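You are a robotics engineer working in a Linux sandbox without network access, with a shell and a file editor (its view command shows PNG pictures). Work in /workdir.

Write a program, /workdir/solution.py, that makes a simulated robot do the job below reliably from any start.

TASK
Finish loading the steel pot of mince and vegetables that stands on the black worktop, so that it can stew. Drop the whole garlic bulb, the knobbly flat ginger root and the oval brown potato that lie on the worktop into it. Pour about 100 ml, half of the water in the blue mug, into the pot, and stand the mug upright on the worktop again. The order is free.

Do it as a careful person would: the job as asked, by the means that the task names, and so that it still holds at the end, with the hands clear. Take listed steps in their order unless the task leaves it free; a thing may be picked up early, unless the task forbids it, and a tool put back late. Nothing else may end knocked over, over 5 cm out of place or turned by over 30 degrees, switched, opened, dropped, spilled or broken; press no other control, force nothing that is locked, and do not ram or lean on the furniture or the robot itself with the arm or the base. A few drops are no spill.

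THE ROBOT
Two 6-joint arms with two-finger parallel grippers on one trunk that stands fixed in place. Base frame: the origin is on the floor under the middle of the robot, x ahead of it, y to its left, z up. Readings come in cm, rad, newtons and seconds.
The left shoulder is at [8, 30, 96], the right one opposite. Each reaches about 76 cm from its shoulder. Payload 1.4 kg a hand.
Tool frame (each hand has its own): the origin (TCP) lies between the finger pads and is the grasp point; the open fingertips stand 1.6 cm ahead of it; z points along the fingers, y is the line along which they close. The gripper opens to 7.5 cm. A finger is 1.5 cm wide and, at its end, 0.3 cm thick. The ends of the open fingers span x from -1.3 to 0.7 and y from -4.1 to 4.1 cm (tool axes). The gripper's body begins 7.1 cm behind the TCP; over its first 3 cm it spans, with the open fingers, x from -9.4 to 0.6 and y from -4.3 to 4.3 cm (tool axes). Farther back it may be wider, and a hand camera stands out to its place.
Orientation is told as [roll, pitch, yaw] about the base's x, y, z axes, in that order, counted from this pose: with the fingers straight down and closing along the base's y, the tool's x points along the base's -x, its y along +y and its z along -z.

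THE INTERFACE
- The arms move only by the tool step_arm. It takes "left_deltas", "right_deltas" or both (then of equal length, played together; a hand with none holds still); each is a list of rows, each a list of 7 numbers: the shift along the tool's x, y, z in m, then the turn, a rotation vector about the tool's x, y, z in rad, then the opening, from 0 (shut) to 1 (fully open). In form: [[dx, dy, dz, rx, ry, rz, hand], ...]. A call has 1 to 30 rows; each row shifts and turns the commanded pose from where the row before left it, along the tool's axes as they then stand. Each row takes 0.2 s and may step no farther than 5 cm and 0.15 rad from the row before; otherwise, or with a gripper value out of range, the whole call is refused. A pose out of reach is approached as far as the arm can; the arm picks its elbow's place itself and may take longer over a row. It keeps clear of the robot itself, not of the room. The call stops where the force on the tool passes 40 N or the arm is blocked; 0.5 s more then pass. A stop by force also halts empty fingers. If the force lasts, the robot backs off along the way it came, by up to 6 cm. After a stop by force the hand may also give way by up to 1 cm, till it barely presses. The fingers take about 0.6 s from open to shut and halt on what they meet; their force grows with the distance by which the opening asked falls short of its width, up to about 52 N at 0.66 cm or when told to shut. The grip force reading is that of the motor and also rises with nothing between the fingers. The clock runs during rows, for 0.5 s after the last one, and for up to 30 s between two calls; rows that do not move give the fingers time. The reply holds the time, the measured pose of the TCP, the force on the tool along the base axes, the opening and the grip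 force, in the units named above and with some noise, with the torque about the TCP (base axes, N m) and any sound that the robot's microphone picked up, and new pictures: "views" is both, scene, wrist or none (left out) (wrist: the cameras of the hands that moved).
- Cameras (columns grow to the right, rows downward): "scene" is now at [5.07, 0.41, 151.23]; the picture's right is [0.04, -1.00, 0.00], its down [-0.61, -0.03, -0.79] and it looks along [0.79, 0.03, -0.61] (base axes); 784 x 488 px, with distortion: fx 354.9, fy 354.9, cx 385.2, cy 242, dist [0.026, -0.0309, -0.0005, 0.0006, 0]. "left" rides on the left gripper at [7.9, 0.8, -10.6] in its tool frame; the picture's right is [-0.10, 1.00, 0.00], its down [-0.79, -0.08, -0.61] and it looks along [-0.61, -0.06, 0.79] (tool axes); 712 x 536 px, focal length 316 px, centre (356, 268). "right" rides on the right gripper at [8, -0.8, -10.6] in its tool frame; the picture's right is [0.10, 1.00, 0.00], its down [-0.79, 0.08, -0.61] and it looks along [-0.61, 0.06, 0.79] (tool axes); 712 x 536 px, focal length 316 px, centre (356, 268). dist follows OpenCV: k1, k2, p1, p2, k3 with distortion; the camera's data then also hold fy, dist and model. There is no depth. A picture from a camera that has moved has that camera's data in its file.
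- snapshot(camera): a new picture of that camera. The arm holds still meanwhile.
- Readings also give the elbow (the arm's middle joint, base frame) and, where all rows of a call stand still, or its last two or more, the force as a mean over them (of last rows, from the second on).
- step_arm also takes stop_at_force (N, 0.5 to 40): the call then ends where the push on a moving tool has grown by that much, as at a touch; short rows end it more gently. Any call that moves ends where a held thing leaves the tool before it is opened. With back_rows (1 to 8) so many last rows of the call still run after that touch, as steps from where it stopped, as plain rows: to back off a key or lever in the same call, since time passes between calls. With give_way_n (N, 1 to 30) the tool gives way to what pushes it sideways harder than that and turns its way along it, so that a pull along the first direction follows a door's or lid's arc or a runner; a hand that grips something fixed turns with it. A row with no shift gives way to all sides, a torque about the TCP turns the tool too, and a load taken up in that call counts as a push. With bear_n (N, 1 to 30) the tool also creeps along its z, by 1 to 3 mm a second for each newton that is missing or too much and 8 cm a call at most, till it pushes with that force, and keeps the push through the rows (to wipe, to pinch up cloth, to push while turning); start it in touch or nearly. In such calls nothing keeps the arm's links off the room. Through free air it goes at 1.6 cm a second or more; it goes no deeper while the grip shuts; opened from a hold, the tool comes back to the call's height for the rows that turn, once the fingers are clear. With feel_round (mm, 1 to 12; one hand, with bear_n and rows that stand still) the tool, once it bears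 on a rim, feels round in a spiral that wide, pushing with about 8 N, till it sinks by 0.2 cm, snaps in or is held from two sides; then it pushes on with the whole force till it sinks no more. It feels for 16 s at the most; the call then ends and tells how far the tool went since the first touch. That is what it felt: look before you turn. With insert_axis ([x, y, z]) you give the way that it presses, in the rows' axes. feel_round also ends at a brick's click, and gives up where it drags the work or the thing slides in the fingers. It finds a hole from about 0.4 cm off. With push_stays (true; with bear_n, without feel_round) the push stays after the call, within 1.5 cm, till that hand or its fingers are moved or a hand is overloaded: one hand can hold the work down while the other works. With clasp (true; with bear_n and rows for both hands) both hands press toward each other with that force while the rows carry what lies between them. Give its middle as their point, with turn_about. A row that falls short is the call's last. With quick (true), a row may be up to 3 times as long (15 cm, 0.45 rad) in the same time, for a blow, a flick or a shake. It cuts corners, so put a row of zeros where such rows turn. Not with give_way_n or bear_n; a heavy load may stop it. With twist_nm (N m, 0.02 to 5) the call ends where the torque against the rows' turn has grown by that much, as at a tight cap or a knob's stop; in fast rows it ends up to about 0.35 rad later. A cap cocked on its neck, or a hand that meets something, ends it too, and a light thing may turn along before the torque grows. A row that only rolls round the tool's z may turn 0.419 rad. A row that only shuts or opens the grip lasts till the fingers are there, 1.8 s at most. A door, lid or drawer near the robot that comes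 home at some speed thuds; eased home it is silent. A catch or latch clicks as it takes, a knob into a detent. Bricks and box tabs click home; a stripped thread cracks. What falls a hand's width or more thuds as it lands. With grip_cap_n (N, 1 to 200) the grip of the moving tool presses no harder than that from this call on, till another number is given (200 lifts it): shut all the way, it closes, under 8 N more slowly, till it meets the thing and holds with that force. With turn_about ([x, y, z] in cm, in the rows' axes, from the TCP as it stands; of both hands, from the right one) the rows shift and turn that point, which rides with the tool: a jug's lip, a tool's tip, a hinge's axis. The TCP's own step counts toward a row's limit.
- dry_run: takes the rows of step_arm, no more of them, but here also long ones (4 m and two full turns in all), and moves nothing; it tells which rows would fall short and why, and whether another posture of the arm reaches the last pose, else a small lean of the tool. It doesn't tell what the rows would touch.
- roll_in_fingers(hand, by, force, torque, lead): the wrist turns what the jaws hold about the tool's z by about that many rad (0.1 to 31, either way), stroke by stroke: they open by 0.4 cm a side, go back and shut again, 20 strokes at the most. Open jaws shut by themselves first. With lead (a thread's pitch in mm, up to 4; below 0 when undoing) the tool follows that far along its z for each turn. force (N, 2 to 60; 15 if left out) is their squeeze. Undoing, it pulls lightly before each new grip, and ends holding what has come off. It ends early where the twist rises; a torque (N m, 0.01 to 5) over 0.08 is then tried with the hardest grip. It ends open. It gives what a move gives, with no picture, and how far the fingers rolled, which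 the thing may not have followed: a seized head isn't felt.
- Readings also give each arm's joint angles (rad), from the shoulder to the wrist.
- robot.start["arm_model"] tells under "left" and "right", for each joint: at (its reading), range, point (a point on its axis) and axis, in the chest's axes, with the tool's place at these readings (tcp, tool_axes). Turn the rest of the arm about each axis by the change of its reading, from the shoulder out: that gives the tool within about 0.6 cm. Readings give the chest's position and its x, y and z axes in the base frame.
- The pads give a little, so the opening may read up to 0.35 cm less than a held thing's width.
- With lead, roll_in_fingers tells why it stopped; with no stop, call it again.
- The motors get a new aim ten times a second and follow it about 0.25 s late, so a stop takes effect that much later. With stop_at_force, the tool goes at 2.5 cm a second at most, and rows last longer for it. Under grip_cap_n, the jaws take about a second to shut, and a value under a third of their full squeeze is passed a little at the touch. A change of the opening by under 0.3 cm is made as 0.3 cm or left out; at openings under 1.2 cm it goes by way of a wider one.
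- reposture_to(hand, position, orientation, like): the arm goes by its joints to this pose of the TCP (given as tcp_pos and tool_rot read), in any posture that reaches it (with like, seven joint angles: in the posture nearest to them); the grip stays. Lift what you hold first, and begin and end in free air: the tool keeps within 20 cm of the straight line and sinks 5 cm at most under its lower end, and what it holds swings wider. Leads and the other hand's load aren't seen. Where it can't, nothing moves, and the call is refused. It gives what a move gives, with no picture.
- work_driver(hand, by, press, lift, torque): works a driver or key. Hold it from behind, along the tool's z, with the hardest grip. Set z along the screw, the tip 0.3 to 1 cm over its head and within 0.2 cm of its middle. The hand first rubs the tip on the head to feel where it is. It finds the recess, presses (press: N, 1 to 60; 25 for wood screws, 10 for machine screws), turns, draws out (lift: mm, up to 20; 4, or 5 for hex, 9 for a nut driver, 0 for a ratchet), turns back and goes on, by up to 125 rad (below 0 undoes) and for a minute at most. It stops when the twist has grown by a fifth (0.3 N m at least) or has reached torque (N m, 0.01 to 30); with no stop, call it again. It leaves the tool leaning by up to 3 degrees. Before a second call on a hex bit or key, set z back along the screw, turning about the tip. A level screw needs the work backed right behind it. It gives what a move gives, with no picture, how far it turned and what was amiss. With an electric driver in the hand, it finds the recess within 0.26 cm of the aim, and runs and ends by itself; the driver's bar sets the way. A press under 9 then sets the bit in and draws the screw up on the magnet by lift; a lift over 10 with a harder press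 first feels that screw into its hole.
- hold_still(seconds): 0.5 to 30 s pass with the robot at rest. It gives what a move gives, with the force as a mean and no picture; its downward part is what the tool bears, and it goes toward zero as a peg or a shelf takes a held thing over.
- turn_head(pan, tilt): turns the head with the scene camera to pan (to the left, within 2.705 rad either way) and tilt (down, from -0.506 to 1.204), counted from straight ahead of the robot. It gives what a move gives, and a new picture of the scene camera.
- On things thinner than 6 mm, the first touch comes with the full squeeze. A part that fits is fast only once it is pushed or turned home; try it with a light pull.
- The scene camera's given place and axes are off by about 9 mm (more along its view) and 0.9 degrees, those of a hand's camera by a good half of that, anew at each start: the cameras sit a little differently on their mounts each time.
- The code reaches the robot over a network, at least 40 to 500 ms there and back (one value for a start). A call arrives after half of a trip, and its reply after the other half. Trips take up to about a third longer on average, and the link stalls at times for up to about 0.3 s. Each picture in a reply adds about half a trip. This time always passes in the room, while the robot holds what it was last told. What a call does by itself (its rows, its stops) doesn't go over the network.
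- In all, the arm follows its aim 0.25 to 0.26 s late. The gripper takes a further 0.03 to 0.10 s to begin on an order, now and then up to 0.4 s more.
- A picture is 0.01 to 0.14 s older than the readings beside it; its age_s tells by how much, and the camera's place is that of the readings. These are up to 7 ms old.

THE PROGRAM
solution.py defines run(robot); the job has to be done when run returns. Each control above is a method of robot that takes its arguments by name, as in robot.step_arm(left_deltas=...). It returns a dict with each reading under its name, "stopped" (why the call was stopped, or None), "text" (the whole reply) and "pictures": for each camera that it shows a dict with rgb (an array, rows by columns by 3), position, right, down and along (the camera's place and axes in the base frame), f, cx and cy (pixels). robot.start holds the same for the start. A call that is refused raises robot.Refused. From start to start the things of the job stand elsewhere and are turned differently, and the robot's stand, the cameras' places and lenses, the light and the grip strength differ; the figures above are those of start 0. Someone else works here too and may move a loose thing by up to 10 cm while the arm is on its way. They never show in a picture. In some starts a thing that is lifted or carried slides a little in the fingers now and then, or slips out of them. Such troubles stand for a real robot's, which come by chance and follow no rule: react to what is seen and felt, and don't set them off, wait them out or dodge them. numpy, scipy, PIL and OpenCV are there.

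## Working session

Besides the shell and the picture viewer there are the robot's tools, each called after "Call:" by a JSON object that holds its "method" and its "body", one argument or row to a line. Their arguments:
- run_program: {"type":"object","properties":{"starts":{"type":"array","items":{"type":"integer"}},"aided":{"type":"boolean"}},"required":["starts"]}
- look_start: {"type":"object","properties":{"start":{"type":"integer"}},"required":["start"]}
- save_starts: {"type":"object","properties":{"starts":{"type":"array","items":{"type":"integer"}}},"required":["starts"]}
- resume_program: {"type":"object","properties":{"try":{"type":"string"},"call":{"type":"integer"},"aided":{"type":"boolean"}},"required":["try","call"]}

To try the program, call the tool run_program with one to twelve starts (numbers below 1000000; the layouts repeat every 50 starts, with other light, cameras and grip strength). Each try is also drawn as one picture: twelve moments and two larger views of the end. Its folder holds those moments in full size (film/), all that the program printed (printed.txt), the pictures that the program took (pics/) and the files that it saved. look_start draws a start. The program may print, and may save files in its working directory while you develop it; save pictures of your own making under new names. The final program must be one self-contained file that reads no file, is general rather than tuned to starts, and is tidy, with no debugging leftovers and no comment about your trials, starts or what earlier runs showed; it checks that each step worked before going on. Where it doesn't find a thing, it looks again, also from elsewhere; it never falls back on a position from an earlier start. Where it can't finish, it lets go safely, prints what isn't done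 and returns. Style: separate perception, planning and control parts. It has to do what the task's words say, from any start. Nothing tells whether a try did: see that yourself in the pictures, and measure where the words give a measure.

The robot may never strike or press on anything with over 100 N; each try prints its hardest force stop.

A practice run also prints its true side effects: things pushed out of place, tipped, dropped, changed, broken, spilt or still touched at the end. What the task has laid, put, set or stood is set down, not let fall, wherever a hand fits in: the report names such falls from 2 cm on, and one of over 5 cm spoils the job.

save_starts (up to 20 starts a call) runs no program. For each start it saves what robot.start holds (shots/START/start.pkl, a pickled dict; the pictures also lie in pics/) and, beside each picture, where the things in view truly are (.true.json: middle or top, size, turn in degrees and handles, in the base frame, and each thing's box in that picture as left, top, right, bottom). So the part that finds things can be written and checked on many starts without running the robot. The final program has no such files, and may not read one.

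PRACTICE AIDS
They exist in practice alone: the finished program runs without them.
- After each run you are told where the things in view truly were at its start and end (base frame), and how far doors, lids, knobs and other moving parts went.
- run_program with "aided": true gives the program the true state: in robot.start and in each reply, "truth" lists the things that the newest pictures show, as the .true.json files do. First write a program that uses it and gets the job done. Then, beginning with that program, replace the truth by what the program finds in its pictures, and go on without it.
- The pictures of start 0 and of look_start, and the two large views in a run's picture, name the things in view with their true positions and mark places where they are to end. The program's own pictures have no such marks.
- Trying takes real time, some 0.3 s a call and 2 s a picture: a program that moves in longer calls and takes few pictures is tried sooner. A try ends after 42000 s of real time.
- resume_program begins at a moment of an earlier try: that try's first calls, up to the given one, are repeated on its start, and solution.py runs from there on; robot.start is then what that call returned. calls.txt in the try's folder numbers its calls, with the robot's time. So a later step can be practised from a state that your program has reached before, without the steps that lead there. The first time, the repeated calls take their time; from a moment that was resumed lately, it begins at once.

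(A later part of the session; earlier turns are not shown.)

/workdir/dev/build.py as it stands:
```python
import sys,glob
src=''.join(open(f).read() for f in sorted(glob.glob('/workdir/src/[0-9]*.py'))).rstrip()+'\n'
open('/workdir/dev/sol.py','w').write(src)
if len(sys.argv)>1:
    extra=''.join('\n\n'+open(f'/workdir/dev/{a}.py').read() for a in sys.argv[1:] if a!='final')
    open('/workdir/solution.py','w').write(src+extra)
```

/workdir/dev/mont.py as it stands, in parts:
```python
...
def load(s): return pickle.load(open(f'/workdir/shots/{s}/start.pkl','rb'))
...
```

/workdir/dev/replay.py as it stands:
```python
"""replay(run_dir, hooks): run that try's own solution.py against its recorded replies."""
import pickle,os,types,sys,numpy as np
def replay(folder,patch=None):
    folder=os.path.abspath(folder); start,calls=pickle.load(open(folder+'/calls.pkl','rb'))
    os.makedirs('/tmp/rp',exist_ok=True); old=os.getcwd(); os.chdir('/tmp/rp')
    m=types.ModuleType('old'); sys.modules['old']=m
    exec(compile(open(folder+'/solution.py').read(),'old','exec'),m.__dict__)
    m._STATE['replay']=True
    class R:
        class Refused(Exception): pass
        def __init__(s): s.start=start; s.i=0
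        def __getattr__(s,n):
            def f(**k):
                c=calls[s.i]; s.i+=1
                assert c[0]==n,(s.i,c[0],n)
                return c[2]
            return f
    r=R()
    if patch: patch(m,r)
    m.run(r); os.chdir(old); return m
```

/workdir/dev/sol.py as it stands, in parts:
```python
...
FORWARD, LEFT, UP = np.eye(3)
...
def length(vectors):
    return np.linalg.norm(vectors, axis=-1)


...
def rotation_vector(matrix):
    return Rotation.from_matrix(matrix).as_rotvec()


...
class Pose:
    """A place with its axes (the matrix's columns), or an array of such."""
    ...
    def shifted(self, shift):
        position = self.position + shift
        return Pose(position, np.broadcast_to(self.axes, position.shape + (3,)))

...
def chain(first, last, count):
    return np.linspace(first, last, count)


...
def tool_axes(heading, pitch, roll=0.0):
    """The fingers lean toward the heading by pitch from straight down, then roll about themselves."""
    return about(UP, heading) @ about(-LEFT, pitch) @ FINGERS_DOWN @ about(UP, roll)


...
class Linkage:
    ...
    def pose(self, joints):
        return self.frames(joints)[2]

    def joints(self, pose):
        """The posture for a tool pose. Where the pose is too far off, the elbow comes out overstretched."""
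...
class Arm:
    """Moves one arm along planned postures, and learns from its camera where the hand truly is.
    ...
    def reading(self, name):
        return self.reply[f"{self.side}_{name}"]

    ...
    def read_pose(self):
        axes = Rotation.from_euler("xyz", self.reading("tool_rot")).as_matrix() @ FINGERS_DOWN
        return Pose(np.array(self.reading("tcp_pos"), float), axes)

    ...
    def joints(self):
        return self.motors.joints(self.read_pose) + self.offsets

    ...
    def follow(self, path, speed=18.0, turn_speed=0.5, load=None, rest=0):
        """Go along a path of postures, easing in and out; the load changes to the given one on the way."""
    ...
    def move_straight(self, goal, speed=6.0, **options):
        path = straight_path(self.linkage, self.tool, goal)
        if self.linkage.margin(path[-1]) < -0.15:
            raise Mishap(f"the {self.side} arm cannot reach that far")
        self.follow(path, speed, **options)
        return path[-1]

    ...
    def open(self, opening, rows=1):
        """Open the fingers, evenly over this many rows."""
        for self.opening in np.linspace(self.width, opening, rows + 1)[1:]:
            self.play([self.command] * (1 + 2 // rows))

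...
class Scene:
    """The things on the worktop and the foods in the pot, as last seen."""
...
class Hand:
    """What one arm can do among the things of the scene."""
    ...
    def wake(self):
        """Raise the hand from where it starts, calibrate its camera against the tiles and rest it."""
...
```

View /workdir/runs/008_start0/film.png

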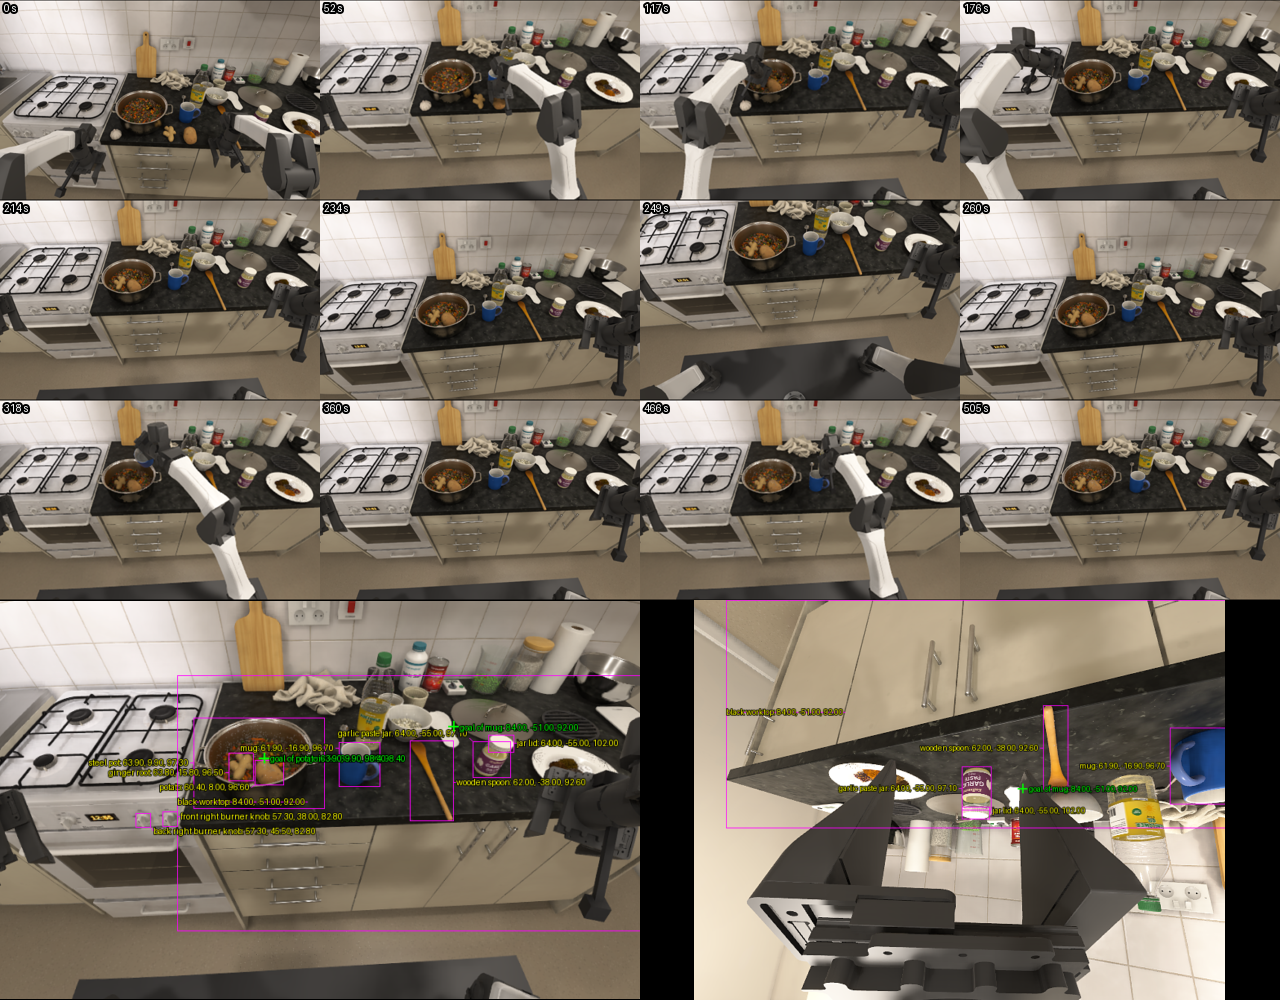

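```bash
cd /workdir; cat > dev/grab_track.py <<'E'
import sys,pickle,numpy as np; sys.path.insert(0,'/workdir/dev')
from replay import replay
out=[]
def patch(m,r):
    play=m.Arm.play
    def g(a,poses,**k):
        stop=False; way=a.way.copy(); q0=a.motors.joints(a.read_pose); c0=a.command
        try: play(a,poses,**k)
        except m.Mishap: stop=True; raise
        finally:
            c=poses[-1]
            out.append(dict(i=r.i,side=a.side,stop=stop,cmd=(c.position,c.axes),c0=(c0.position,c0.axes),read=(a.read_pose.position,a.read_pose.axes),qc=a.motors.joints(c),q=a.motors.joints(a.read_pose),q0=q0,way=way,load=a.load.copy(),w=a.width,force=a.reading('force'),n=len(poses),ff=a.reading('finger_force')))
    m.Arm.play=g
replay(sys.argv[1],patch); pickle.dump(out,open(sys.argv[1]+'/track.pkl','wb'))
E
(python3 dev/grab_track.py runs/008_start0 >/dev/null; python3 dev/grab_track.py runs/007_start13 >/dev/null) & (python3 dev/grab_track.py runs/008_start4 >/dev/null;  python3 dev/grab_track.py runs/008_start6 >/dev/null); wait
python3 - <<'E'
import pickle,sys; sys.path.insert(0,'/workdir/dev')
from sol import *
np.set_printoptions(suppress=True,precision=1,linewidth=200)
for s in (0,4,6):
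    T=pickle.load(open(f'/workdir/runs/008_start{s}/track.pkl','rb'))
    for k,t in enumerate(T):
        if t['load'][3]>0:
            rd=T[k-1]['read'] if t['stop'] else t['read']
            d=t['cmd'][0]-rd[0]; a=np.degrees(length(rotation_vector(t['cmd'][1]@rd[1].T)))
            if length(d)>3.6 or t['stop']: print(s,t['i'],'STOP' if t['stop'] else '    ',t['n'],'d',d,'%.1f'%length(d),'ang %.1f'%a,'dq',np.degrees(t['qc']-t['q']),'way',t['way'],'F',t['force'])
E
```

```text
0 115      12 d [0.8 0.4 5.5] 5.6 ang 8.5 dq [-0.1 -3.7 -0.5 -4.3  1.  -0.7] way [-1. -1.  1.  1.  1. -1.] F [6.6, 1.9, -3.9]
0 116      2 d [0.8 0.4 5.7] 5.8 ang 9.0 dq [-0.1 -3.7 -0.6 -4.8  0.9 -0.6] way [-1. -1.  1.  1.  1. -1.] F [3.6, 0.9, -4.8]
0 117      2 d [0.9 0.4 6. ] 6.0 ang 9.5 dq [-0.  -3.7 -0.7 -5.   0.7 -0.5] way [-1. -1.  1.  1.  1. -1.] F [1.1, 0.6, -6.0]
0 118      2 d [0.8 0.4 6. ] 6.0 ang 9.3 dq [-0.  -3.7 -0.8 -4.8  0.6 -0.7] way [-1. -1.  1.  1.  1. -1.] F [3.4, 0.9, -5.0]
0 119      1 d [0.8 0.4 6. ] 6.0 ang 9.3 dq [-0.  -3.7 -0.8 -4.9  0.6 -0.7] way [-1. -1.  1.  1.  1. -1.] F [4.4, 0.1, -5.0]
0 121      38 d [-0.5 -0.3  6.5] 6.5 ang 10.1 dq [ 0.1 -2.7 -0.9 -6.6 -0.3  0.1] way [ 1.  1. -1. -1. -1. -1.] F [9.1, 5.7, -0.6]
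0 123 STOP 1 d [-0.5 -0.3  6.5] 6.5 ang 10.1 dq [  0.1  -3.9  -2.  -12.3  -0.6   0.3] way [ 1.  1. -1. -1. -1. -1.] F [1.9, 1.1, -3.6]
0 125      32 d [1.2 0.3 5.1] 5.3 ang 8.8 dq [-0.4 -2.3 -1.7 -4.6  1.3 -1.4] way [-1.  1. -1.  1.  1. -1.] F [-8.4, -0.5, -7.1]
0 126      1 d [1.2 0.3 5.1] 5.3 ang 8.8 dq [-0.4 -2.4 -1.6 -4.7  1.3 -1.4] way [-1.  1. -1.  1.  1. -1.] F [-7.7, -0.9, -7.0]
0 127      3 d [1.  0.3 5.7] 5.8 ang 9.0 dq [-0.3 -3.5 -0.6 -4.8  1.3 -1.2] way [-1. -1.  1. -1.  1. -1.] F [8.5, 2.6, -0.2]
0 128      2 d [0.8 0.2 6.2] 6.2 ang 9.4 dq [-0.4 -4.  -0.7 -4.6  1.5 -1.3] way [-1. -1.  1. -1.  1. -1.] F [15.7, 3.3, 0.5]
0 129      2 d [0.9 0.2 6.8] 6.9 ang 10.3 dq [-0.5 -4.6 -0.5 -5.1  1.6 -1.4] way [-1. -1.  1. -1.  1. -1.] F [-3.1, -0.4, -8.0]
0 130      2 d [0.8 0.2 7.2] 7.2 ang 10.6 dq [-0.4 -4.7 -0.9 -5.   1.4 -1.3] way [-1. -1.  1. -1.  1. -1.] F [10.8, 3.9, -2.0]
0 131      3 d [0.9 0.2 6.3] 6.4 ang 10.1 dq [-0.3 -4.6  0.5 -6.   1.  -1.1] way [-0.2 -1.   1.  -1.  -0.7 -0.5] F [9.0, 2.2, -1.3]
0 157      12 d [0.9 0.2 7.2] 7.3 ang 10.7 dq [-0.4 -3.9 -2.2 -4.5  1.2 -1.6] way [-1.  -1.   1.   1.  -0.6 -1. ] F [5.0, 0.9, -5.1]
0 158      2 d [1.1 0.2 7.9] 8.0 ang 11.8 dq [-0.4 -4.1 -2.5 -5.2  1.2 -1.5] way [-1.  -1.   1.   1.  -0.6 -1. ] F [1.4, 0.7, -5.4]
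0 159      2 d [1.1 0.2 8.4] 8.5 ang 12.6 dq [-0.5 -4.2 -2.7 -5.7  1.3 -1.5] way [-1.  -1.   1.   1.  -0.6 -1. ] F [-5.6, -1.2, -9.6]
0 160      2 d [1.1 0.2 8.4] 8.4 ang 12.5 dq [-0.4 -4.2 -2.7 -5.6  1.1 -1.4] way [-1.  -1.   1.   1.  -0.6 -1. ] F [0.4, 0.7, -6.6]
0 161      1 d [1.1 0.2 8.4] 8.4 ang 12.4 dq [-0.4 -4.1 -2.9 -5.4  1.1 -1.4] way [-1.  -1.   1.   1.  -0.6 -1. ] F [1.0, 0.6, -6.6]
0 163      38 d [ 0.3 -0.6  6.5] 6.6 ang 10.6 dq [-0.3 -2.2 -2.4 -6.4 -1.3  1.2] way [-1.  1. -1. -1. -1.  1.] F [-5.5, -3.1, -7.2]
0 165      1 d [ 0.3 -0.6  6.5] 6.6 ang 10.6 dq [-0.3 -2.2 -2.3 -6.4 -1.3  1.2] way [-1.  1. -1. -1. -1.  1.] F [-5.3, -3.4, -6.4]
0 166      11 d [-0.5 -1.1  6.8] 6.9 ang 9.8 dq [-0.2 -4.2 -0.4 -5.3 -1.4  0.8] way [ 1.  1. -1.  1. -1.  1.] F [8.6, 6.0, 1.0]
0 169      30 d [-0.1 -2.1  7.4] 7.7 ang 10.7 dq [-0.7 -3.2 -2.2 -5.9 -2.9  2.4] way [ 1.  1. -1. -1. -1.  1.] F [11.1, 12.4, 0.7]
0 170      1 d [-0.1 -2.1  7.6] 7.9 ang 10.9 dq [-0.7 -2.9 -3.1 -5.3 -2.8  2.2] way [ 1.  1. -1. -1. -1.  1.] F [5.2, 6.6, -1.2]
0 171      29 d [-0.1 -2.3  8.3] 8.6 ang 11.9 dq [-0.9 -3.  -3.6 -6.1 -2.8  2.6] way [ 1.  -0.3 -1.  -1.  -1.   1. ] F [-4.9, -2.2, -6.6]
0 172      2 d [-1.1 -1.6  8. ] 8.3 ang 11.0 dq [-0.3 -3.3 -3.5 -5.  -0.6  1.6] way [ 1.  -0.3 -1.  -1.  -1.   1. ] F [15.6, 13.7, 0.0]
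0 173 STOP 2 d [-1.8 -1.3  9.5] 9.7 ang 12.6 dq [ -0.1  -4.9  -3.2 -10.1   0.1   2.1] way [ 1.  -0.3 -1.  -1.  -1.   1. ] F [0.3, 0.4, -1.8]
0 174      17 d [ 0.  -1.9  4.6] 4.9 ang 6.1 dq [-0.9 -3.1 -1.  -1.4 -2.1  0.1] way [-1.  1. -1.  1.  1. -1.] F [7.0, 7.6, 0.3]
0 175      5 d [ 0.  -1.9  4.6] 4.9 ang 6.0 dq [-0.9 -3.1 -0.9 -1.4 -1.9  0.2] way [-1.  1. -1.  1.  1. -1.] F [7.7, 7.4, 0.5]
0 177      32 d [0.7 0.5 3.7] 3.8 ang 6.5 dq [ 0.1 -2.1 -1.4 -2.6  0.7 -1.2] way [ 1.  1. -1.  1.  1. -1.] F [-8.4, -2.2, -7.9]
0 178      1 d [0.7 0.5 3.7] 3.8 ang 6.4 dq [ 0.1 -1.9 -2.  -2.2  0.7 -1.2] way [ 1.  1. -1.  1.  1. -1.] F [-8.6, -2.5, -7.0]
0 179      3 d [0.4 0.3 4.1] 4.1 ang 6.7 dq [ 0.1 -3.8  1.1 -3.5 -0.1 -1.5] way [ 1. -1.  1. -1. -1. -1.] F [11.0, 2.8, 2.2]
0 180      2 d [0.1 0.2 4.6] 4.6 ang 7.0 dq [ 0.1 -4.9  2.  -3.7 -0.1 -1.6] way [ 1. -1.  1. -1. -1. -1.] F [12.4, 2.1, 0.9]
0 181      2 d [0.4 0.3 5. ] 5.1 ang 7.8 dq [ 0.1 -4.5  0.5 -3.4 -0.  -1.6] way [ 1. -1.  1. -1. -1. -1.] F [7.5, 1.1, -2.4]
0 182      2 d [0.6 0.4 5.1] 5.1 ang 8.3 dq [ 0.1 -4.5  0.8 -4.3 -0.1 -1.5] way [ 1. -1.  1. -1. -1. -1.] F [-2.8, -0.8, -5.9]
0 183      5 d [0.6 0.3 4.7] 4.7 ang 7.7 dq [ 0.1 -4.1  0.8 -4.1  0.1 -1.4] way [ 1.  -1.   1.  -1.  -1.  -0.4] F [8.8, 3.1, -0.6]
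4 114      41 d [0.4 0.6 5.3] 5.3 ang 9.2 dq [-0.2 -0.8 -2.8 -5.5  1.1 -0.6] way [-1.  1. -1. -1.  1. -1.] F [-6.0, -4.4, -7.0]
4 116      1 d [0.4 0.6 5.3] 5.3 ang 9.0 dq [-0.1 -0.7 -3.2 -5.2  0.9 -0.6] way [-1.  1. -1. -1.  1. -1.] F [-4.8, -3.4, -6.8]
4 117      8 d [-0.   0.5  5.2] 5.2 ang 8.8 dq [ 0.  -2.2 -0.6 -6.   1.  -0.9] way [ 1.  1. -1.  1.  1. -1.] F [1.7, 1.5, -2.2]
4 118      30 d [-0.7 -0.4  7.3] 7.3 ang 11.0 dq [-0.1 -3.6 -0.8 -6.8  0.6 -1.1] way [-1. -1.  1. -1.  1. -1.] F [5.2, 5.4, -2.0]
4 119      1 d [-0.7 -0.4  7.3] 7.3 ang 11.0 dq [-0.1 -3.5 -0.9 -6.8  0.6 -1.1] way [-1. -1.  1. -1.  1. -1.] F [6.3, 4.9, -2.5]
4 120      20 d [-0.8 -0.5  6.6] 6.7 ang 10.3 dq [-0.1 -3.1 -0.8 -6.7  0.7 -1.3] way [-1. -1.  1. -1.  1. -1.] F [5.5, 6.0, -2.2]
4 121 STOP 2 d [-1.1 -0.7  7.5] 7.6 ang 11.2 dq [ -0.3  -3.8  -2.1 -11.4   1.1  -2.1] way [-1. -1.  1. -1.  1. -1.] F [0.8, 0.7, -2.5]
4 122      15 d [-0.1  0.4  5.6] 5.6 ang 8.5 dq [ 0.3 -1.8 -2.8 -3.9  0.4  0.2] way [ 1.  1. -1.  1. -1.  1.] F [-6.0, -4.9, -7.1]
4 123      5 d [-0.1  0.4  5.6] 5.6 ang 8.5 dq [ 0.3 -1.8 -2.8 -3.9  0.4  0.2] way [ 1.  1. -1.  1. -1.  1.] F [-6.3, -6.6, -7.9]
4 127      3 d [1.  0.3 4. ] 4.1 ang 7.3 dq [ 0.3 -3.2 -0.5 -3.6 -0.4  0.5] way [ 1. -1.  1. -1. -1.  1.] F [6.2, -0.1, -1.9]
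4 128      2 d [1.  0.4 4.4] 4.5 ang 7.7 dq [ 0.2 -3.3 -1.  -3.3  0.   0.1] way [ 1. -1.  1. -1. -1.  1.] F [3.2, 1.0, -4.7]
4 129      2 d [0.9 0.3 4.4] 4.5 ang 7.5 dq [ 0.1 -3.2 -1.4 -3.   0.4 -0.1] way [ 1. -1.  1. -1. -1.  1.] F [8.0, 0.4, -1.8]
4 130      5 d [1.  0.2 4.4] 4.5 ang 7.5 dq [-0.1 -3.2 -1.1 -3.2  0.2 -0.3] way [-0.5 -1.   1.  -1.   1.  -1. ] F [6.7, 0.9, -1.3]
6 103      40 d [0.6 0.8 5.8] 5.9 ang 10.1 dq [ 0.1  0.2 -5.  -5.2 -0.3  0.2] way [ 1.  1. -1. -1. -1.  1.] F [-1.5, -2.4, -3.4]
6 105      1 d [0.6 0.7 5.9] 6.0 ang 10.1 dq [ 0.1  0.1 -4.9 -5.2 -0.5  0.1] way [ 1.  1. -1. -1. -1.  1.] F [-2.0, -2.7, -4.3]
6 106      9 d [0.6 0.4 5.9] 5.9 ang 9.9 dq [-0.2  1.8 -9.2 -2.6  0.2 -0.3] way [-1.  1. -1.  1.  1. -1.] F [-7.4, -7.1, -8.4]
6 107      2 d [0.7 0.5 6.9] 6.9 ang 11.0 dq [ -0.2   2.  -10.9  -2.1   0.   -0.4] way [-1.  1. -1.  1.  1. -1.] F [-2.8, -2.0, -5.3]
6 108      2 d [0.9 0.8 5. ] 5.1 ang 8.2 dq [ -0.2   3.5 -11.8   0.1  -0.1  -0.2] way [-1.  1. -1.  1.  1. -1.] F [1.3, 1.1, -2.5]
6 110      36 d [0.6 0.4 6.8] 6.9 ang 11.2 dq [-0.2 -1.1 -3.3 -6.8  0.  -0.5] way [-1.   1.  -0.4 -1.   1.  -1. ] F [-2.8, -2.2, -5.4]
6 111      1 d [0.6 0.4 6.8] 6.9 ang 11.2 dq [-0.2 -1.1 -3.3 -6.8  0.  -0.5] way [-1.   1.  -0.4 -1.   1.  -1. ] F [-1.4, -2.3, -4.7]
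6 112      12 d [0.7 0.7 4.6] 4.7 ang 7.6 dq [ 0.   2.3 -9.4 -0.5 -0.4  0. ] way [ 1.  1. -1.  1. -1.  1.] F [4.1, 5.0, -2.2]
6 113      5 d [0.7 0.7 4.7] 4.8 ang 7.6 dq [ 0.   1.9 -8.7 -0.9 -0.4 -0. ] way [ 1.  1. -1.  1. -1.  1.] F [0.3, 0.0, -2.4]
6 154      39 d [0.5 0.6 5.7] 5.8 ang 9.8 dq [ 0.1 -0.  -4.5 -5.4 -0.1 -0.6] way [ 1.  1.  1. -1. -1. -1.] F [-4.3, -5.0, -6.6]
6 156      1 d [0.5 0.6 5.7] 5.8 ang 9.8 dq [ 0.1 -0.1 -4.4 -5.4 -0.1 -0.6] way [ 1.  1.  1. -1. -1. -1.] F [-4.5, -4.6, -6.7]
6 157      8 d [0.5 0.3 5.5] 5.5 ang 9.0 dq [-0.3  1.8 -8.7 -2.2  0.8 -0.5] way [-1.   1.  -1.   1.   1.  -0.9] F [-6.6, -5.2, -8.0]
6 158      2 d [0.7 0.3 5.7] 5.7 ang 9.2 dq [ -0.4   3.2 -11.8  -0.8   0.7  -0.5] way [-1.   1.  -1.   1.   1.  -0.9] F [-5.5, -3.7, -7.1]
6 159      24 d [-0.2 -0.4  7.9] 8.0 ang 12.0 dq [-0.2 -2.6 -2.9 -6.6  0.1 -0.8] way [-1. -1.  1. -1.  1. -1.] F [5.4, 5.5, -2.6]
6 160      1 d [-0.2 -0.4  7.9] 8.0 ang 12.0 dq [-0.2 -2.6 -2.9 -6.6  0.1 -0.8] way [-1. -1.  1. -1.  1. -1.] F [6.3, 6.8, -2.4]
6 161      19 d [-0.4 -0.6  7.5] 7.5 ang 11.4 dq [-0.3 -2.8 -1.9 -6.9  0.1 -1. ] way [-1. -1.  1. -1.  1. -1.] F [5.8, 5.6, -3.0]
6 162      2 d [-0.5 -0.8  7.4] 7.4 ang 11.1 dq [-0.3 -2.9 -1.8 -6.6 -0.  -0.9] way [-1. -1.  1. -1.  1. -1.] F [11.9, 10.1, -0.5]
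6 163      2 d [-0.5 -0.7  7.2] 7.3 ang 11.0 dq [-0.2 -2.7 -2.  -6.5 -0.2 -0.9] way [-1. -1.  1. -1.  1. -1.] F [8.3, 7.2, -1.7]
6 164      15 d [-0.5 -0.7  7.2] 7.3 ang 11.0 dq [-0.1 -2.7 -2.  -6.5 -0.3 -0.9] way [-1. -1.  1. -1.  1. -1.] F [4.0, 5.3, -2.8]
6 165      15 d [0.3 0.4 4.7] 4.7 ang 7.6 dq [ 0.1  2.1 -8.6 -1.1 -0.1 -0.2] way [ 1.  1. -1.  1. -1.  1.] F [0.6, 0.1, -3.0]
6 166      5 d [0.3 0.4 4.7] 4.7 ang 7.6 dq [ 0.1  2.2 -8.8 -1.  -0.1 -0.1] way [ 1.  1. -1.  1. -1.  1.] F [0.0, -0.8, -3.2]
```

```bash
cd /workdir; cat > dev/press.py <<'E'
def run(robot):
    np.set_printoptions(suppress=True,precision=1,linewidth=200)
    h=Hand(Arm(robot,'right'),Scene(robot)); h.wake(); a=h.arm; a.opening=0.0
    for pitch,mode in ((1.0,'down'),(0.15,'down'),(1.0,'wrist')):
        top=Pose(np.array([42.,-35.,104.]),tool_axes(0.0,pitch))
        a.follow(chain(a.joints,a.linkage.joints(top),12)); a.move_straight(top.shifted(-9*UP))
        print('pitch',pitch,mode)
        for k in range(40):
            c=a.command.shifted(-0.5*UP) if mode=='down' or k<5 else a.motors.pose(a.motors.joints(a.command)+np.radians([0,0,0,0.6,0,0]))
            before=a.read_pose; t0=a.reply['clock']
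            try: a.play([c]*3); st=''
            except Mishap as m: st=str(m)
            r=before if st else a.read_pose
            dq=np.degrees(a.motors.joints(c)-a.motors.joints(r))
            if np.abs(dq).max()>4.5 or st: print(k,'%.1f cm %.1f deg'%(length(c.position-r.position),np.degrees(length(rotation_vector(c.axes@r.axes.T)))),dq,a.reading('force'),'%.1fs'%(a.reply['clock']-t0),st[25:80])
            if st: break
        a.move_straight(top)
E
python3 dev/build.py press
```

```text
(no output)
```

Call:
{"method": "run_program", "body": {
  "starts": [13],
  "aided": true
}}

```text
start 13: the program ran to its end; ended at 127 s after 89 calls; force stops 2, the hardest at 48 N; side effects: none; picture: runs/009_start13/film.png
truly, at the start (base frame, cm): garlic bulb middle [37.1, 17.0, 94.6], turned -90.0 degrees; steel pot middle [50.1, 5.0, 97.3], turned -90.0 degrees; ginger root middle [39.1, -10.0, 93.4], turned 0.0 degrees; potato middle [37.6, -20.0, 94.6], turned 0.0 degrees; mug middle [49.2, -22.1, 96.7], turned -105.0 degrees; black worktop top [69.0, -56.0, 92.0], turned -90.0 degrees; front right burner knob middle [42.3, 33.0, 82.8], turned to 0.0 degrees (shut 0.0, open 170.0); back right burner knob middle [42.3, 40.5, 82.8], turned to 0.0 degrees (shut 0.0, open 170.0); wooden spoon middle [48.2, -43.0, 92.6], turned 0.0 degrees; jar lid middle [49.0, -60.0, 102.0], turned -90.0 degrees; garlic paste jar middle [49.0, -60.0, 97.1], turned -90.0 degrees; medium burner cap middle [59.2, 43.1, 91.9], turned -90.0 degrees; oven temperature knob middle [42.3, 61.8, 82.8], turned to 0.0 degrees (shut 0.0, open 270.0); pan support middle [71.5, 42.8, 91.8], turned -90.0 degrees
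truly, at the end (base frame, cm): garlic bulb middle [37.1, 17.0, 94.6], turned -90.0 degrees; steel pot middle [50.1, 5.0, 97.3], turned -90.0 degrees; ginger root middle [39.1, -10.0, 93.4], turned 0.0 degrees; potato middle [37.6, -20.0, 94.6], turned 0.0 degrees; mug middle [49.2, -22.1, 96.7], turned -105.0 degrees; black worktop top [69.0, -56.0, 92.0], turned -90.0 degrees; wooden spoon middle [48.2, -43.0, 92.6], turned 0.0 degrees; front right burner knob middle [42.3, 33.0, 82.8], turned to 0.0 degrees (shut 0.0, open 170.0); sunflower oil bottle middle [64.6, -28.0, 105.6], turned -120.0 degrees; back right burner knob middle [42.3, 40.5, 82.8], turned to 0.0 degrees (shut 0.0, open 170.0); jar lid middle [49.0, -60.0, 102.0], turned -90.0 degrees; garlic paste jar middle [49.0, -60.0, 97.1], turned -90.0 degrees; onion bowl middle [67.6, -40.5, 95.7], turned -90.0 degrees; lid middle [64.6, -28.0, 118.7], turned -120.0 degrees; teaspoon middle [66.6, -20.0, 92.7], turned -10.0 degrees; medium burner cap middle [59.2, 43.1, 91.9], turned -90.0 degrees
truly, parts that move: front right burner knob turns from 0 (shut) to 170 (open) degrees: 0 at the start, 0 to 0 on the way, 0 at the end; back right burner knob turns from 0 (shut) to 170 (open) degrees: 0 at the start, 0 to 0 on the way, 0 at the end; oven temperature knob turns from 0 (shut) to 270 (open) degrees: 0 at the start, 0 to 0 on the way, 0 at the end
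 0.2  -0.1] [-1.2, 0.7, 4.2] 0.9s : stopped in row 2 (right hand): the force on the tool 
pitch 1.0 wrist
2 1.0 cm 2.3 deg [ 0.  -1.8 -0.6  4.7 -0.  -0.2] [-2.0, -0.6, 3.7] 1.1s 
3 1.2 cm 3.0 deg [ 0.  -1.4 -0.2  4.5 -0.1 -0.2] [-4.3, 0.5, 5.9] 1.2s 
4 1.6 cm 3.7 deg [ 0.2 -1.   0.1  4.5 -0.3 -0.3] [-5.0, 0.2, 7.2] 1.2s 
5 1.8 cm 4.3 deg [ 0.1 -1.1  0.1  5.2 -0.4 -0.3] [-5.4, 0.3, 7.8] 1.1s 
6 2.1 cm 4.9 deg [ 0.1 -1.1  0.1  5.9 -0.2 -0.3] [-6.3, 0.4, 6.3] 1.2s 
7 2.3 cm 5.5 deg [ 0.  -1.1  0.   6.5 -0.2 -0.2] [-6.7, 0.1, 5.5] 1.2s 
8 2.5 cm 6.1 deg [ 0.  -1.1  0.1  7.  -0.2 -0.2] [-4.8, 0.0, 5.8] 1.1s 
9 2.8 cm 6.6 deg [ 0.2 -1.1  0.1  7.5 -0.3 -0.2] [-4.0, 1.5, 5.5] 1.2s 
10 3.0 cm 7.2 deg [ 0.2 -1.1  0.1  8.1 -0.3 -0.2] [-2.9, 0.6, 6.4] 1.2s 
11 3.3 cm 7.8 deg [ 0.2 -1.1  0.1  8.8 -0.3 -0.2] [-4.1, 1.2, 5.5] 1.2s 
12 3.5 cm 8.2 deg [ 0.1 -1.1  0.2  9.  -0.2 -0.2] [-3.0, 0.1, 4.4] 1.1s 
13 3.8 cm 8.6 deg [ 0.1 -1.1  0.4  9.3 -0.2 -0.2] [-3.9, 0.4, 4.2] 1.2s 
14 4.1 cm 9.2 deg [ 0.1 -1.1  0.4  9.9 -0.2 -0.2] [-1.5, 0.1, 5.8] 1.2s 
15 4.3 cm 9.7 deg [ 0.1 -1.1  0.5 10.3 -0.2 -0.2] [-0.2, 0.3, 5.2] 1.1s 
16 4.6 cm 10.3 deg [ 0.1 -1.1  0.6 10.9 -0.3 -0.3] [-0.1, 0.5, 4.4] 1.2s 
17 4.8 cm 10.7 deg [ 0.2 -1.2  0.7 11.2 -0.3 -0.2] [0.1, 0.5, 4.3] 1.2s 
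18 5.0 cm 11.3 deg [ 0.3 -1.2  0.7 11.8 -0.5 -0.2] [0.0, 0.0, 4.9] 1.1s 
19 5.3 cm 11.7 deg [ 0.3 -1.2  0.9 11.9 -0.4 -0.2] [0.6, 0.9, 4.1] 1.2s 
20 5.6 cm 11.9 deg [ 0.2 -1.3  1.3 11.8 -0.4 -0.2] [1.7, 0.2, 4.5] 1.2s 
21 5.8 cm 12.5 deg [ 0.3 -1.3  1.3 12.4 -0.4 -0.2] [1.0, 0.9, 4.9] 1.1s 
22 6.0 cm 13.1 deg [ 0.2 -1.3  1.3 13.1 -0.4 -0.2] [3.0, -0.8, 4.0] 1.2s 
23 6.3 cm 13.7 deg [ 0.3 -1.3  1.2 13.7 -0.5 -0.3] [3.2, 0.2, 4.7] 1.2s 
24 6.5 cm 14.2 deg [ 0.2 -1.4  1.3 14.2 -0.5 -0.3] [5.0, -0.9, 4.8] 1.2s 
25 6.7 cm 14.7 deg [ 0.4 -1.3  1.3 14.7 -0.5 -0.3] [4.4, -0.1, 3.3] 1.1s 
26 6.9 cm 15.2 deg [ 0.4 -1.3  1.3 15.1 -0.5 -0.3] [5.1, -0.7, 4.7] 1.2s 
27 7.1 cm 15.6 deg [ 0.3 -1.2  1.4 15.4 -0.3 -0.2] [4.2, 0.2, 3.9] 1.2s 
28 7.4 cm 16.1 deg [ 0.4 -1.3  1.5 15.8 -0.5 -0.3] [5.6, 0.0, 4.2] 1.1s 
29 7.5 cm 16.5 deg [ 0.4 -1.2  1.5 16.2 -0.4 -0.3] [6.3, -0.7, 3.7] 1.2s 
30 7.8 cm 16.8 deg [ 0.3 -1.2  1.7 16.3 -0.5 -0.3] [4.9, -0.4, 4.6] 1.2s 
31 8.0 cm 17.1 deg [ 0.4 -1.3  2.  16.2 -0.5 -0.4] [6.4, -0.6, 3.7] 1.1s 
32 8.2 cm 17.6 deg [ 0.3 -1.1  2.  16.6 -0.3 -0.3] [7.1, -1.1, 5.5] 1.2s 
33 8.5 cm 18.2 deg [ 0.3 -1.1  2.  17.2 -0.3 -0.3] [-0.3, 0.2, 0.5] 1.7s : stopped in row 3 (right hand): the arm was blocked (h
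```

```bash
cd /workdir; cat runs/009_start13/printed.txt | cut -c1-190 | grep -n -B3 'stopped\|^pitch'; sed -n 115,124p runs/008_start4/calls.txt | cut -c1-200
```

```text
1:pitch 1.0 down
--
8-18 7.9 cm 15.4 deg [ 0.4  4.6  1.4  9.3 -1.5 -0. ] [-14.8, 2.3, 16.5] 1.2s 
9-19 8.4 cm 16.4 deg [ 0.4  4.9  1.3 10.1 -1.6 -0. ] [-18.0, 2.9, 17.9] 1.1s 
10-20 8.8 cm 16.4 deg [ 0.4  6.2  1.7  8.5 -1.4 -0.1] [-21.4, 3.5, 28.6] 1.2s 
11:21 9.3 cm 16.4 deg [ 0.4  7.7  2.   6.7 -1.4 -0.1] [-4.5, 0.8, 5.1] 0.9s : stopped in row 2 (right hand): the force on the tool 
12:pitch 0.15 down
--
20-15 5.8 cm 2.8 deg [-0.   6.3  4.8 -8.3  0.2 -0. ] [-4.0, 0.2, 31.5] 1.1s 
21-16 6.3 cm 2.8 deg [-0.1  6.6  5.5 -9.3  0.2 -0.1] [-5.0, 0.3, 33.8] 1.2s 
22-17 6.8 cm 2.8 deg [  0.    7.    6.1 -10.3   0.2  -0.1] [-3.2, 0.8, 37.5] 1.2s 
23:18 7.3 cm 2.8 deg [  0.    7.4   6.7 -11.3   0.2  -0.1] [-1.2, 0.7, 4.2] 0.9s : stopped in row 2 (right hand): the force on the tool 
24:pitch 1.0 wrist
--
53-30 7.8 cm 16.8 deg [ 0.3 -1.2  1.7 16.3 -0.5 -0.3] [4.9, -0.4, 4.6] 1.2s 
54-31 8.0 cm 17.1 deg [ 0.4 -1.3  2.  16.2 -0.5 -0.4] [6.4, -0.6, 3.7] 1.1s 
55-32 8.2 cm 17.6 deg [ 0.3 -1.1  2.  16.6 -0.3 -0.3] [7.1, -1.1, 5.5] 1.2s 
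56:33 8.5 cm 18.2 deg [ 0.3 -1.1  2.  17.2 -0.3 -0.3] [-0.3, 0.2, 0.5] 1.7s : stopped in row 3 (right hand): the arm was blocked (h
115 283.0 s turn_head
116 284.5 s step_arm
117 287.4 s step_arm
118 294.1 s step_arm
119 295.0 s step_arm
120 300.1 s step_arm
121 301.7 s step_arm
122 305.5 s step_arm
123 307.1 s step_arm
124 314.4 s step_arm
```

```bash
cd /workdir; grep stopped runs/009_start13/printed.txt | cut -c60-300; grep -r "blocked" runs/00[2-7]*/printed.txt | cut -c1-260 | head; python3 - <<'E'
import pickle,numpy as np
for s,ids in((0,(119,120,121,122,123,124,171,172,173)),(4,(118,119,120,121))):
    start,calls=pickle.load(open(f'runs/008_start{s}/calls.pkl','rb'))
    for i in ids:
        n,k,r=calls[i-1]
        print(s,i,n,len(k.get('right_deltas',[])),r['clock'],r['right_tcp_pos'],r['right_joint angles'],r['right_force'],r['right_wrist_torque'],r['right_width'],[l for l in r['text'].split('\n') if ':' not in l or 'short' in l or 'reach' in l])
E
```

```text
.8, 5.1] 0.9s : stopped in row 2 (right hand): the force on the tool 
.2, 0.7, 4.2] 0.9s : stopped in row 2 (right hand): the force on the tool 
.2, 0.5] 1.7s : stopped in row 3 (right hand): the arm was blocked (h
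0 119 step_arm 1 309.8 [65.66, -17.66, 102.87] [0.195, 0.712, 0.0, 0.916, 0.569, 1.534, -0.024] [4.4, 0.1, -5.0] [-0.13, -0.07, -0.04] 1.25 []
0 120 step_arm 30 317.7 [64.75, 0.4, 117.31] [0.545, 0.752, 0.0, 0.667, 0.312, 1.712, -0.504] [-3.9, -2.7, -4.8] [-0.1, 0.08, 0.1] 1.23 []
0 121 step_arm 8 320.2 [66.19, 2.53, 114.75] [0.565, 0.838, 0.0, 0.649, 0.218, 1.74, -0.492] [9.1, 5.7, -0.6] [-0.15, 0.07, 0.02] 1.23 []
0 122 turn_head 0 321.5 [66.2, 2.53, 114.71] [0.567, 0.838, 0.0, 0.649, 0.218, 1.74, -0.492] [5.1, 3.0, -1.1] [-0.06, 0.03, 0.01] 1.23 []
0 123 step_arm 1 323.8 [65.75, 2.29, 110.22] [0.565, 0.86, 0.0, 0.663, 0.321, 1.737, -0.489] [1.9, 1.1, -3.6] [-0.09, -0.06, -0.14] 1.25 []
0 124 step_arm 30 331.8 [66.29, -17.37, 102.24] [0.199, 0.778, 0.0, 0.815, 0.628, 1.538, -0.021] [-11.5, -2.7, -8.1] [-0.15, -0.26, -0.03] 1.23 []
0 171 step_arm 30 442.7 [65.46, 4.21, 109.7] [0.695, 0.979, 0.0, 0.641, 0.094, 2.154, -0.801] [-4.9, -2.2, -6.6] [0.14, 0.18, 0.15] 0.83 []
0 172 step_arm 3 444.2 [65.1, 2.15, 114.81] [0.686, 0.902, 0.0, 0.686, -0.007, 2.21, -0.838] [15.6, 13.7, 0.0] [0.0, 0.16, 0.05] 0.83 []
0 173 step_arm 2 446.0 [64.77, 2.35, 113.0] [0.688, 0.897, 0.0, 0.703, 0.066, 2.197, -0.822] [0.3, 0.4, -1.8] [0.03, 0.08, -0.01] 0.83 []
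4 118 step_arm 30 294.1 [52.13, 14.6, 112.15] [0.667, 0.567, 0.0, 1.246, -0.117, 1.358, 0.761] [5.2, 5.4, -2.0] [-0.14, 0.03, -0.07] 0.78 []
4 119 step_arm 1 295.0 [52.13, 14.59, 112.15] [0.667, 0.567, 0.0, 1.246, -0.117, 1.358, 0.761] [6.3, 4.9, -2.5] [-0.14, 0.06, -0.06] 0.78 []
4 120 step_arm 20 300.1 [51.92, 14.11, 113.08] [0.651, 0.538, 0.0, 1.34, -0.265, 1.321, 0.833] [5.5, 6.0, -2.2] [-0.17, 0.05, -0.05] 0.78 []
4 121 step_arm 2 301.7 [51.42, 13.82, 110.22] [0.653, 0.538, 0.0, 1.363, -0.185, 1.325, 0.824] [0.8, 0.7, -2.5] [0.09, -0.05, -0.03] 0.78 []
```

```bash
cd /workdir; python3 - <<'E'
import pickle,numpy as np
T=pickle.load(open('runs/008_start4/track.pkl','rb'))
t=[t for t in T if t['i']==119][0]
open('dev/blk.py','w').write('''
def run(robot):
    np.set_printoptions(suppress=True,precision=1,linewidth=200)
    a=Arm(robot,'right'); a.opening=0.0; C=Pose(np.array(%s),np.array(%s)); a.command=C; Q=a.motors.joints(C)
    def go(c,n,tag):
        before=a.read_pose; t0=a.reply['clock']
        try: a.play([c]*n); st=''
        except Mishap as m: st=str(m)
        r=before if st else a.read_pose
        print(tag,'%%.1f cm %%.1f deg'%%(length(c.position-r.position),np.degrees(length(rotation_vector(c.axes@r.axes.T)))),np.degrees(a.motors.joints(c)-a.motors.joints(r)),a.reading('force'),'%%.1fs'%%(a.reply['clock']-t0),st[25:])
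        if st: a.command=a.read_pose
        return st
    go(C,10,'still')
    for j,sg in ((3,-1),(1,-1),(2,-1)):
        for k in range(1,9):
            d=np.zeros(6); d[j]=sg*k*np.radians(.3)
            if go(a.motors.pose(Q+d),3,f'j{j} {k}'): break
        for k in (.3,.6,1.): go(a.motors.pose(a.motors.joints(a.command)*(1-k)+k*Q),3,'  back')
'''%(t['cmd'][0].tolist(),t['cmd'][1].tolist()))
E
python3 dev/build.py blk
```

```text
(no output)
```

Call:
{"method": "resume_program", "body": {
  "try": "008_start4",
  "call": 119,
  "aided": true
}}

```text
start 4: the program ran to its end; ended at 321 s after 13 calls; force stops 0; side effects: mug tipped; mug is still touched; picture: runs/010_start4/film.png
truly, at the start (base frame, cm): garlic bulb middle [43.0, 22.0, 94.6], turned -90.0 degrees; steel pot middle [56.0, 10.0, 97.3], turned -90.0 degrees; ginger root middle [45.0, -5.0, 93.4], turned 0.0 degrees; potato middle [42.0, -21.2, 94.6], turned 18.0 degrees; mug middle [55.3, -25.2, 96.7], turned 166.0 degrees; black worktop top [74.0, -51.0, 92.0], turned -90.0 degrees; front right burner knob middle [47.3, 38.0, 82.8], turned to 0.0 degrees (shut 0.0, open 170.0); wooden spoon middle [54.1, -38.0, 92.6], turned 0.0 degrees; garlic paste jar middle [54.0, -55.0, 97.1], turned -90.0 degrees; jar lid middle [54.0, -55.0, 102.0], turned -90.0 degrees; medium burner cap middle [64.2, 48.1, 91.9], turned -90.0 degrees; left pan cupboard door middle [42.9, -39.1, 51.6], turned to 0.0 degrees (shut 0.0, open 108.0); top drawer middle [62.7, 3.0, 78.9], slid to 0.0 (shut 0.0, open 47.5); onion bowl middle [73.5, -35.5, 95.7], turned -90.0 degrees
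truly, at the end (base frame, cm): garlic bulb middle [46.0, 12.0, 96.5], turned -76.0 degrees; steel pot middle [56.0, 10.0, 97.3], turned -90.0 degrees; ginger root middle [56.6, 14.6, 96.5], turned -13.0 degrees; potato middle [54.2, 7.7, 97.1], turned 43.0 degrees; mug middle [52.3, 14.6, 105.1], turned 178.0 degrees; black worktop top [74.0, -51.0, 92.0], turned -90.0 degrees; top drawer middle [62.7, 3.0, 78.9], slid to 0.0 (shut 0.0, open 47.5); front right burner knob middle [47.3, 38.0, 82.8], turned to 0.0 degrees (shut 0.0, open 170.0); back right burner knob middle [47.3, 45.5, 82.8], turned to 0.0 degrees (shut 0.0, open 170.0); medium burner cap middle [64.2, 48.1, 91.9], turned -90.0 degrees; teaspoon middle [72.5, -15.0, 92.7], turned -10.0 degrees; sunflower oil bottle middle [70.5, -23.0, 105.6], turned -120.0 degrees; lid middle [70.5, -23.0, 118.7], turned -120.0 degrees; oven temperature knob middle [47.3, 66.8, 82.8], turned to 0.0 degrees (shut 0.0, open 270.0)
truly, parts that move: front right burner knob turns from 0 (shut) to 170 (open) degrees: 0 at the start, 0 to 0 on the way, 0 at the end; left pan cupboard door turns from 0 (shut) to 108 (open) degrees: 0 at the start, 0 to 0 on the way, 0 at the end; top drawer slides from 0 (shut) to 475 (open) mm: 0 at the start, 0 to 0 on the way, 0 at the end; second drawer slides from 0 (shut) to 475 (open) mm: 0 at the start, 0 to 0 on the way, 0 at the end; back right burner knob turns from 0 (shut) to 170 (open) degrees: 0 at the start, 0 to 0 on the way, 0 at the end; oven temperature knob turns from 0 (shut) to 270 (open) degrees: 0 at the start, 0 to 0 on the way, 0 at the end
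still 7.3 cm 11.0 deg [-0.1 -3.5 -0.9 -6.8  0.6 -1.1] [5.9, 5.1, -2.6] 2.8s 
j3 1 7.4 cm 11.3 deg [-0.1 -3.5 -0.9 -7.1  0.6 -1.1] [0.4, 0.1, -1.2] 1.7s : stopped in row 3 (right hand): the arm was blocked; the commanded pose is now the measured one
  back 3.2 cm 5.3 deg [-0.  -1.3 -0.5 -3.6  0.3 -0.5] [-0.1, 0.1, -1.9] 1.8s : stopped in row 3 (right hand): the arm was blocked; the commanded pose is now the measured one
  back 6.9 cm 11.1 deg [-0.2 -2.9 -1.1 -7.3  0.6 -1.1] [-0.9, 0.0, -0.9] 2.0s : stopped in row 4 (right hand): the arm was blocked; the commanded pose is now the measured one
  back 11.9 cm 18.2 deg [ -0.2  -5.   -2.6 -10.9   0.4  -1.9] [0.5, 0.7, -1.9] 2.1s : stopped in row 5 (right hand): the arm was blocked; the commanded pose is now the measured one
j1 1 10.2 cm 15.6 deg [ 0.1 -3.5 -3.3 -9.   0.8 -1.4] [1.2, 1.4, -1.2] 2.2s : stopped in row 5 (right hand): the arm was blocked; the commanded pose is now the measured one
  back 2.1 cm 3.2 deg [ 0.1 -0.4 -1.2 -1.6  0.  -0.2] [0.6, 0.9, -1.6] 1.7s : stopped in row 3 (right hand): the arm was blocked; the commanded pose is now the measured one
  back 6.1 cm 9.9 deg [ 0.1 -1.3 -2.9 -5.8  0.1 -0.8] [0.4, 0.8, -1.5] 2.0s : stopped in row 4 (right hand): the arm was blocked; the commanded pose is now the measured one
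  back 10.9 cm 16.9 deg [ 0.1 -3.  -4.6 -9.6  0.5 -1.7] [0.9, 0.5, -0.9] 2.1s : stopped in row 5 (right hand): the arm was blocked; the commanded pose is now the measured one
j2 1 7.9 cm 11.6 deg [ 0.3 -2.1 -3.8 -5.8  0.3 -0.9] [0.4, 0.6, -1.1] 2.0s : stopped in row 4 (right hand): the arm was blocked; the commanded pose is now the measured one
  back 2.3 cm 3.5 deg [ 0.  -0.6 -1.1 -1.9  0.2 -0.3] [0.9, -0.4, -0.7] 1.7s : stopped in row 3 (right hand): the arm was blocked; the commanded pose is now the measured one
  back 6.4 cm 10.1 deg [ 0.1 -1.6 -2.7 -5.9  0.3 -0.9] [0.4, -0.2, -2.1] 2.0s : stopped in row 4 (right hand): the arm was blocked; the commanded pose is now the measured one
  back 11.2 cm 16.6 deg [ 0.  -3.4 -4.9 -8.5  0.9 -1.8] [1.1, 0.3, -1.1] 2.2s : stopped in row 5 (right hand): the arm was blocked; the commanded pose is now the measured one
```

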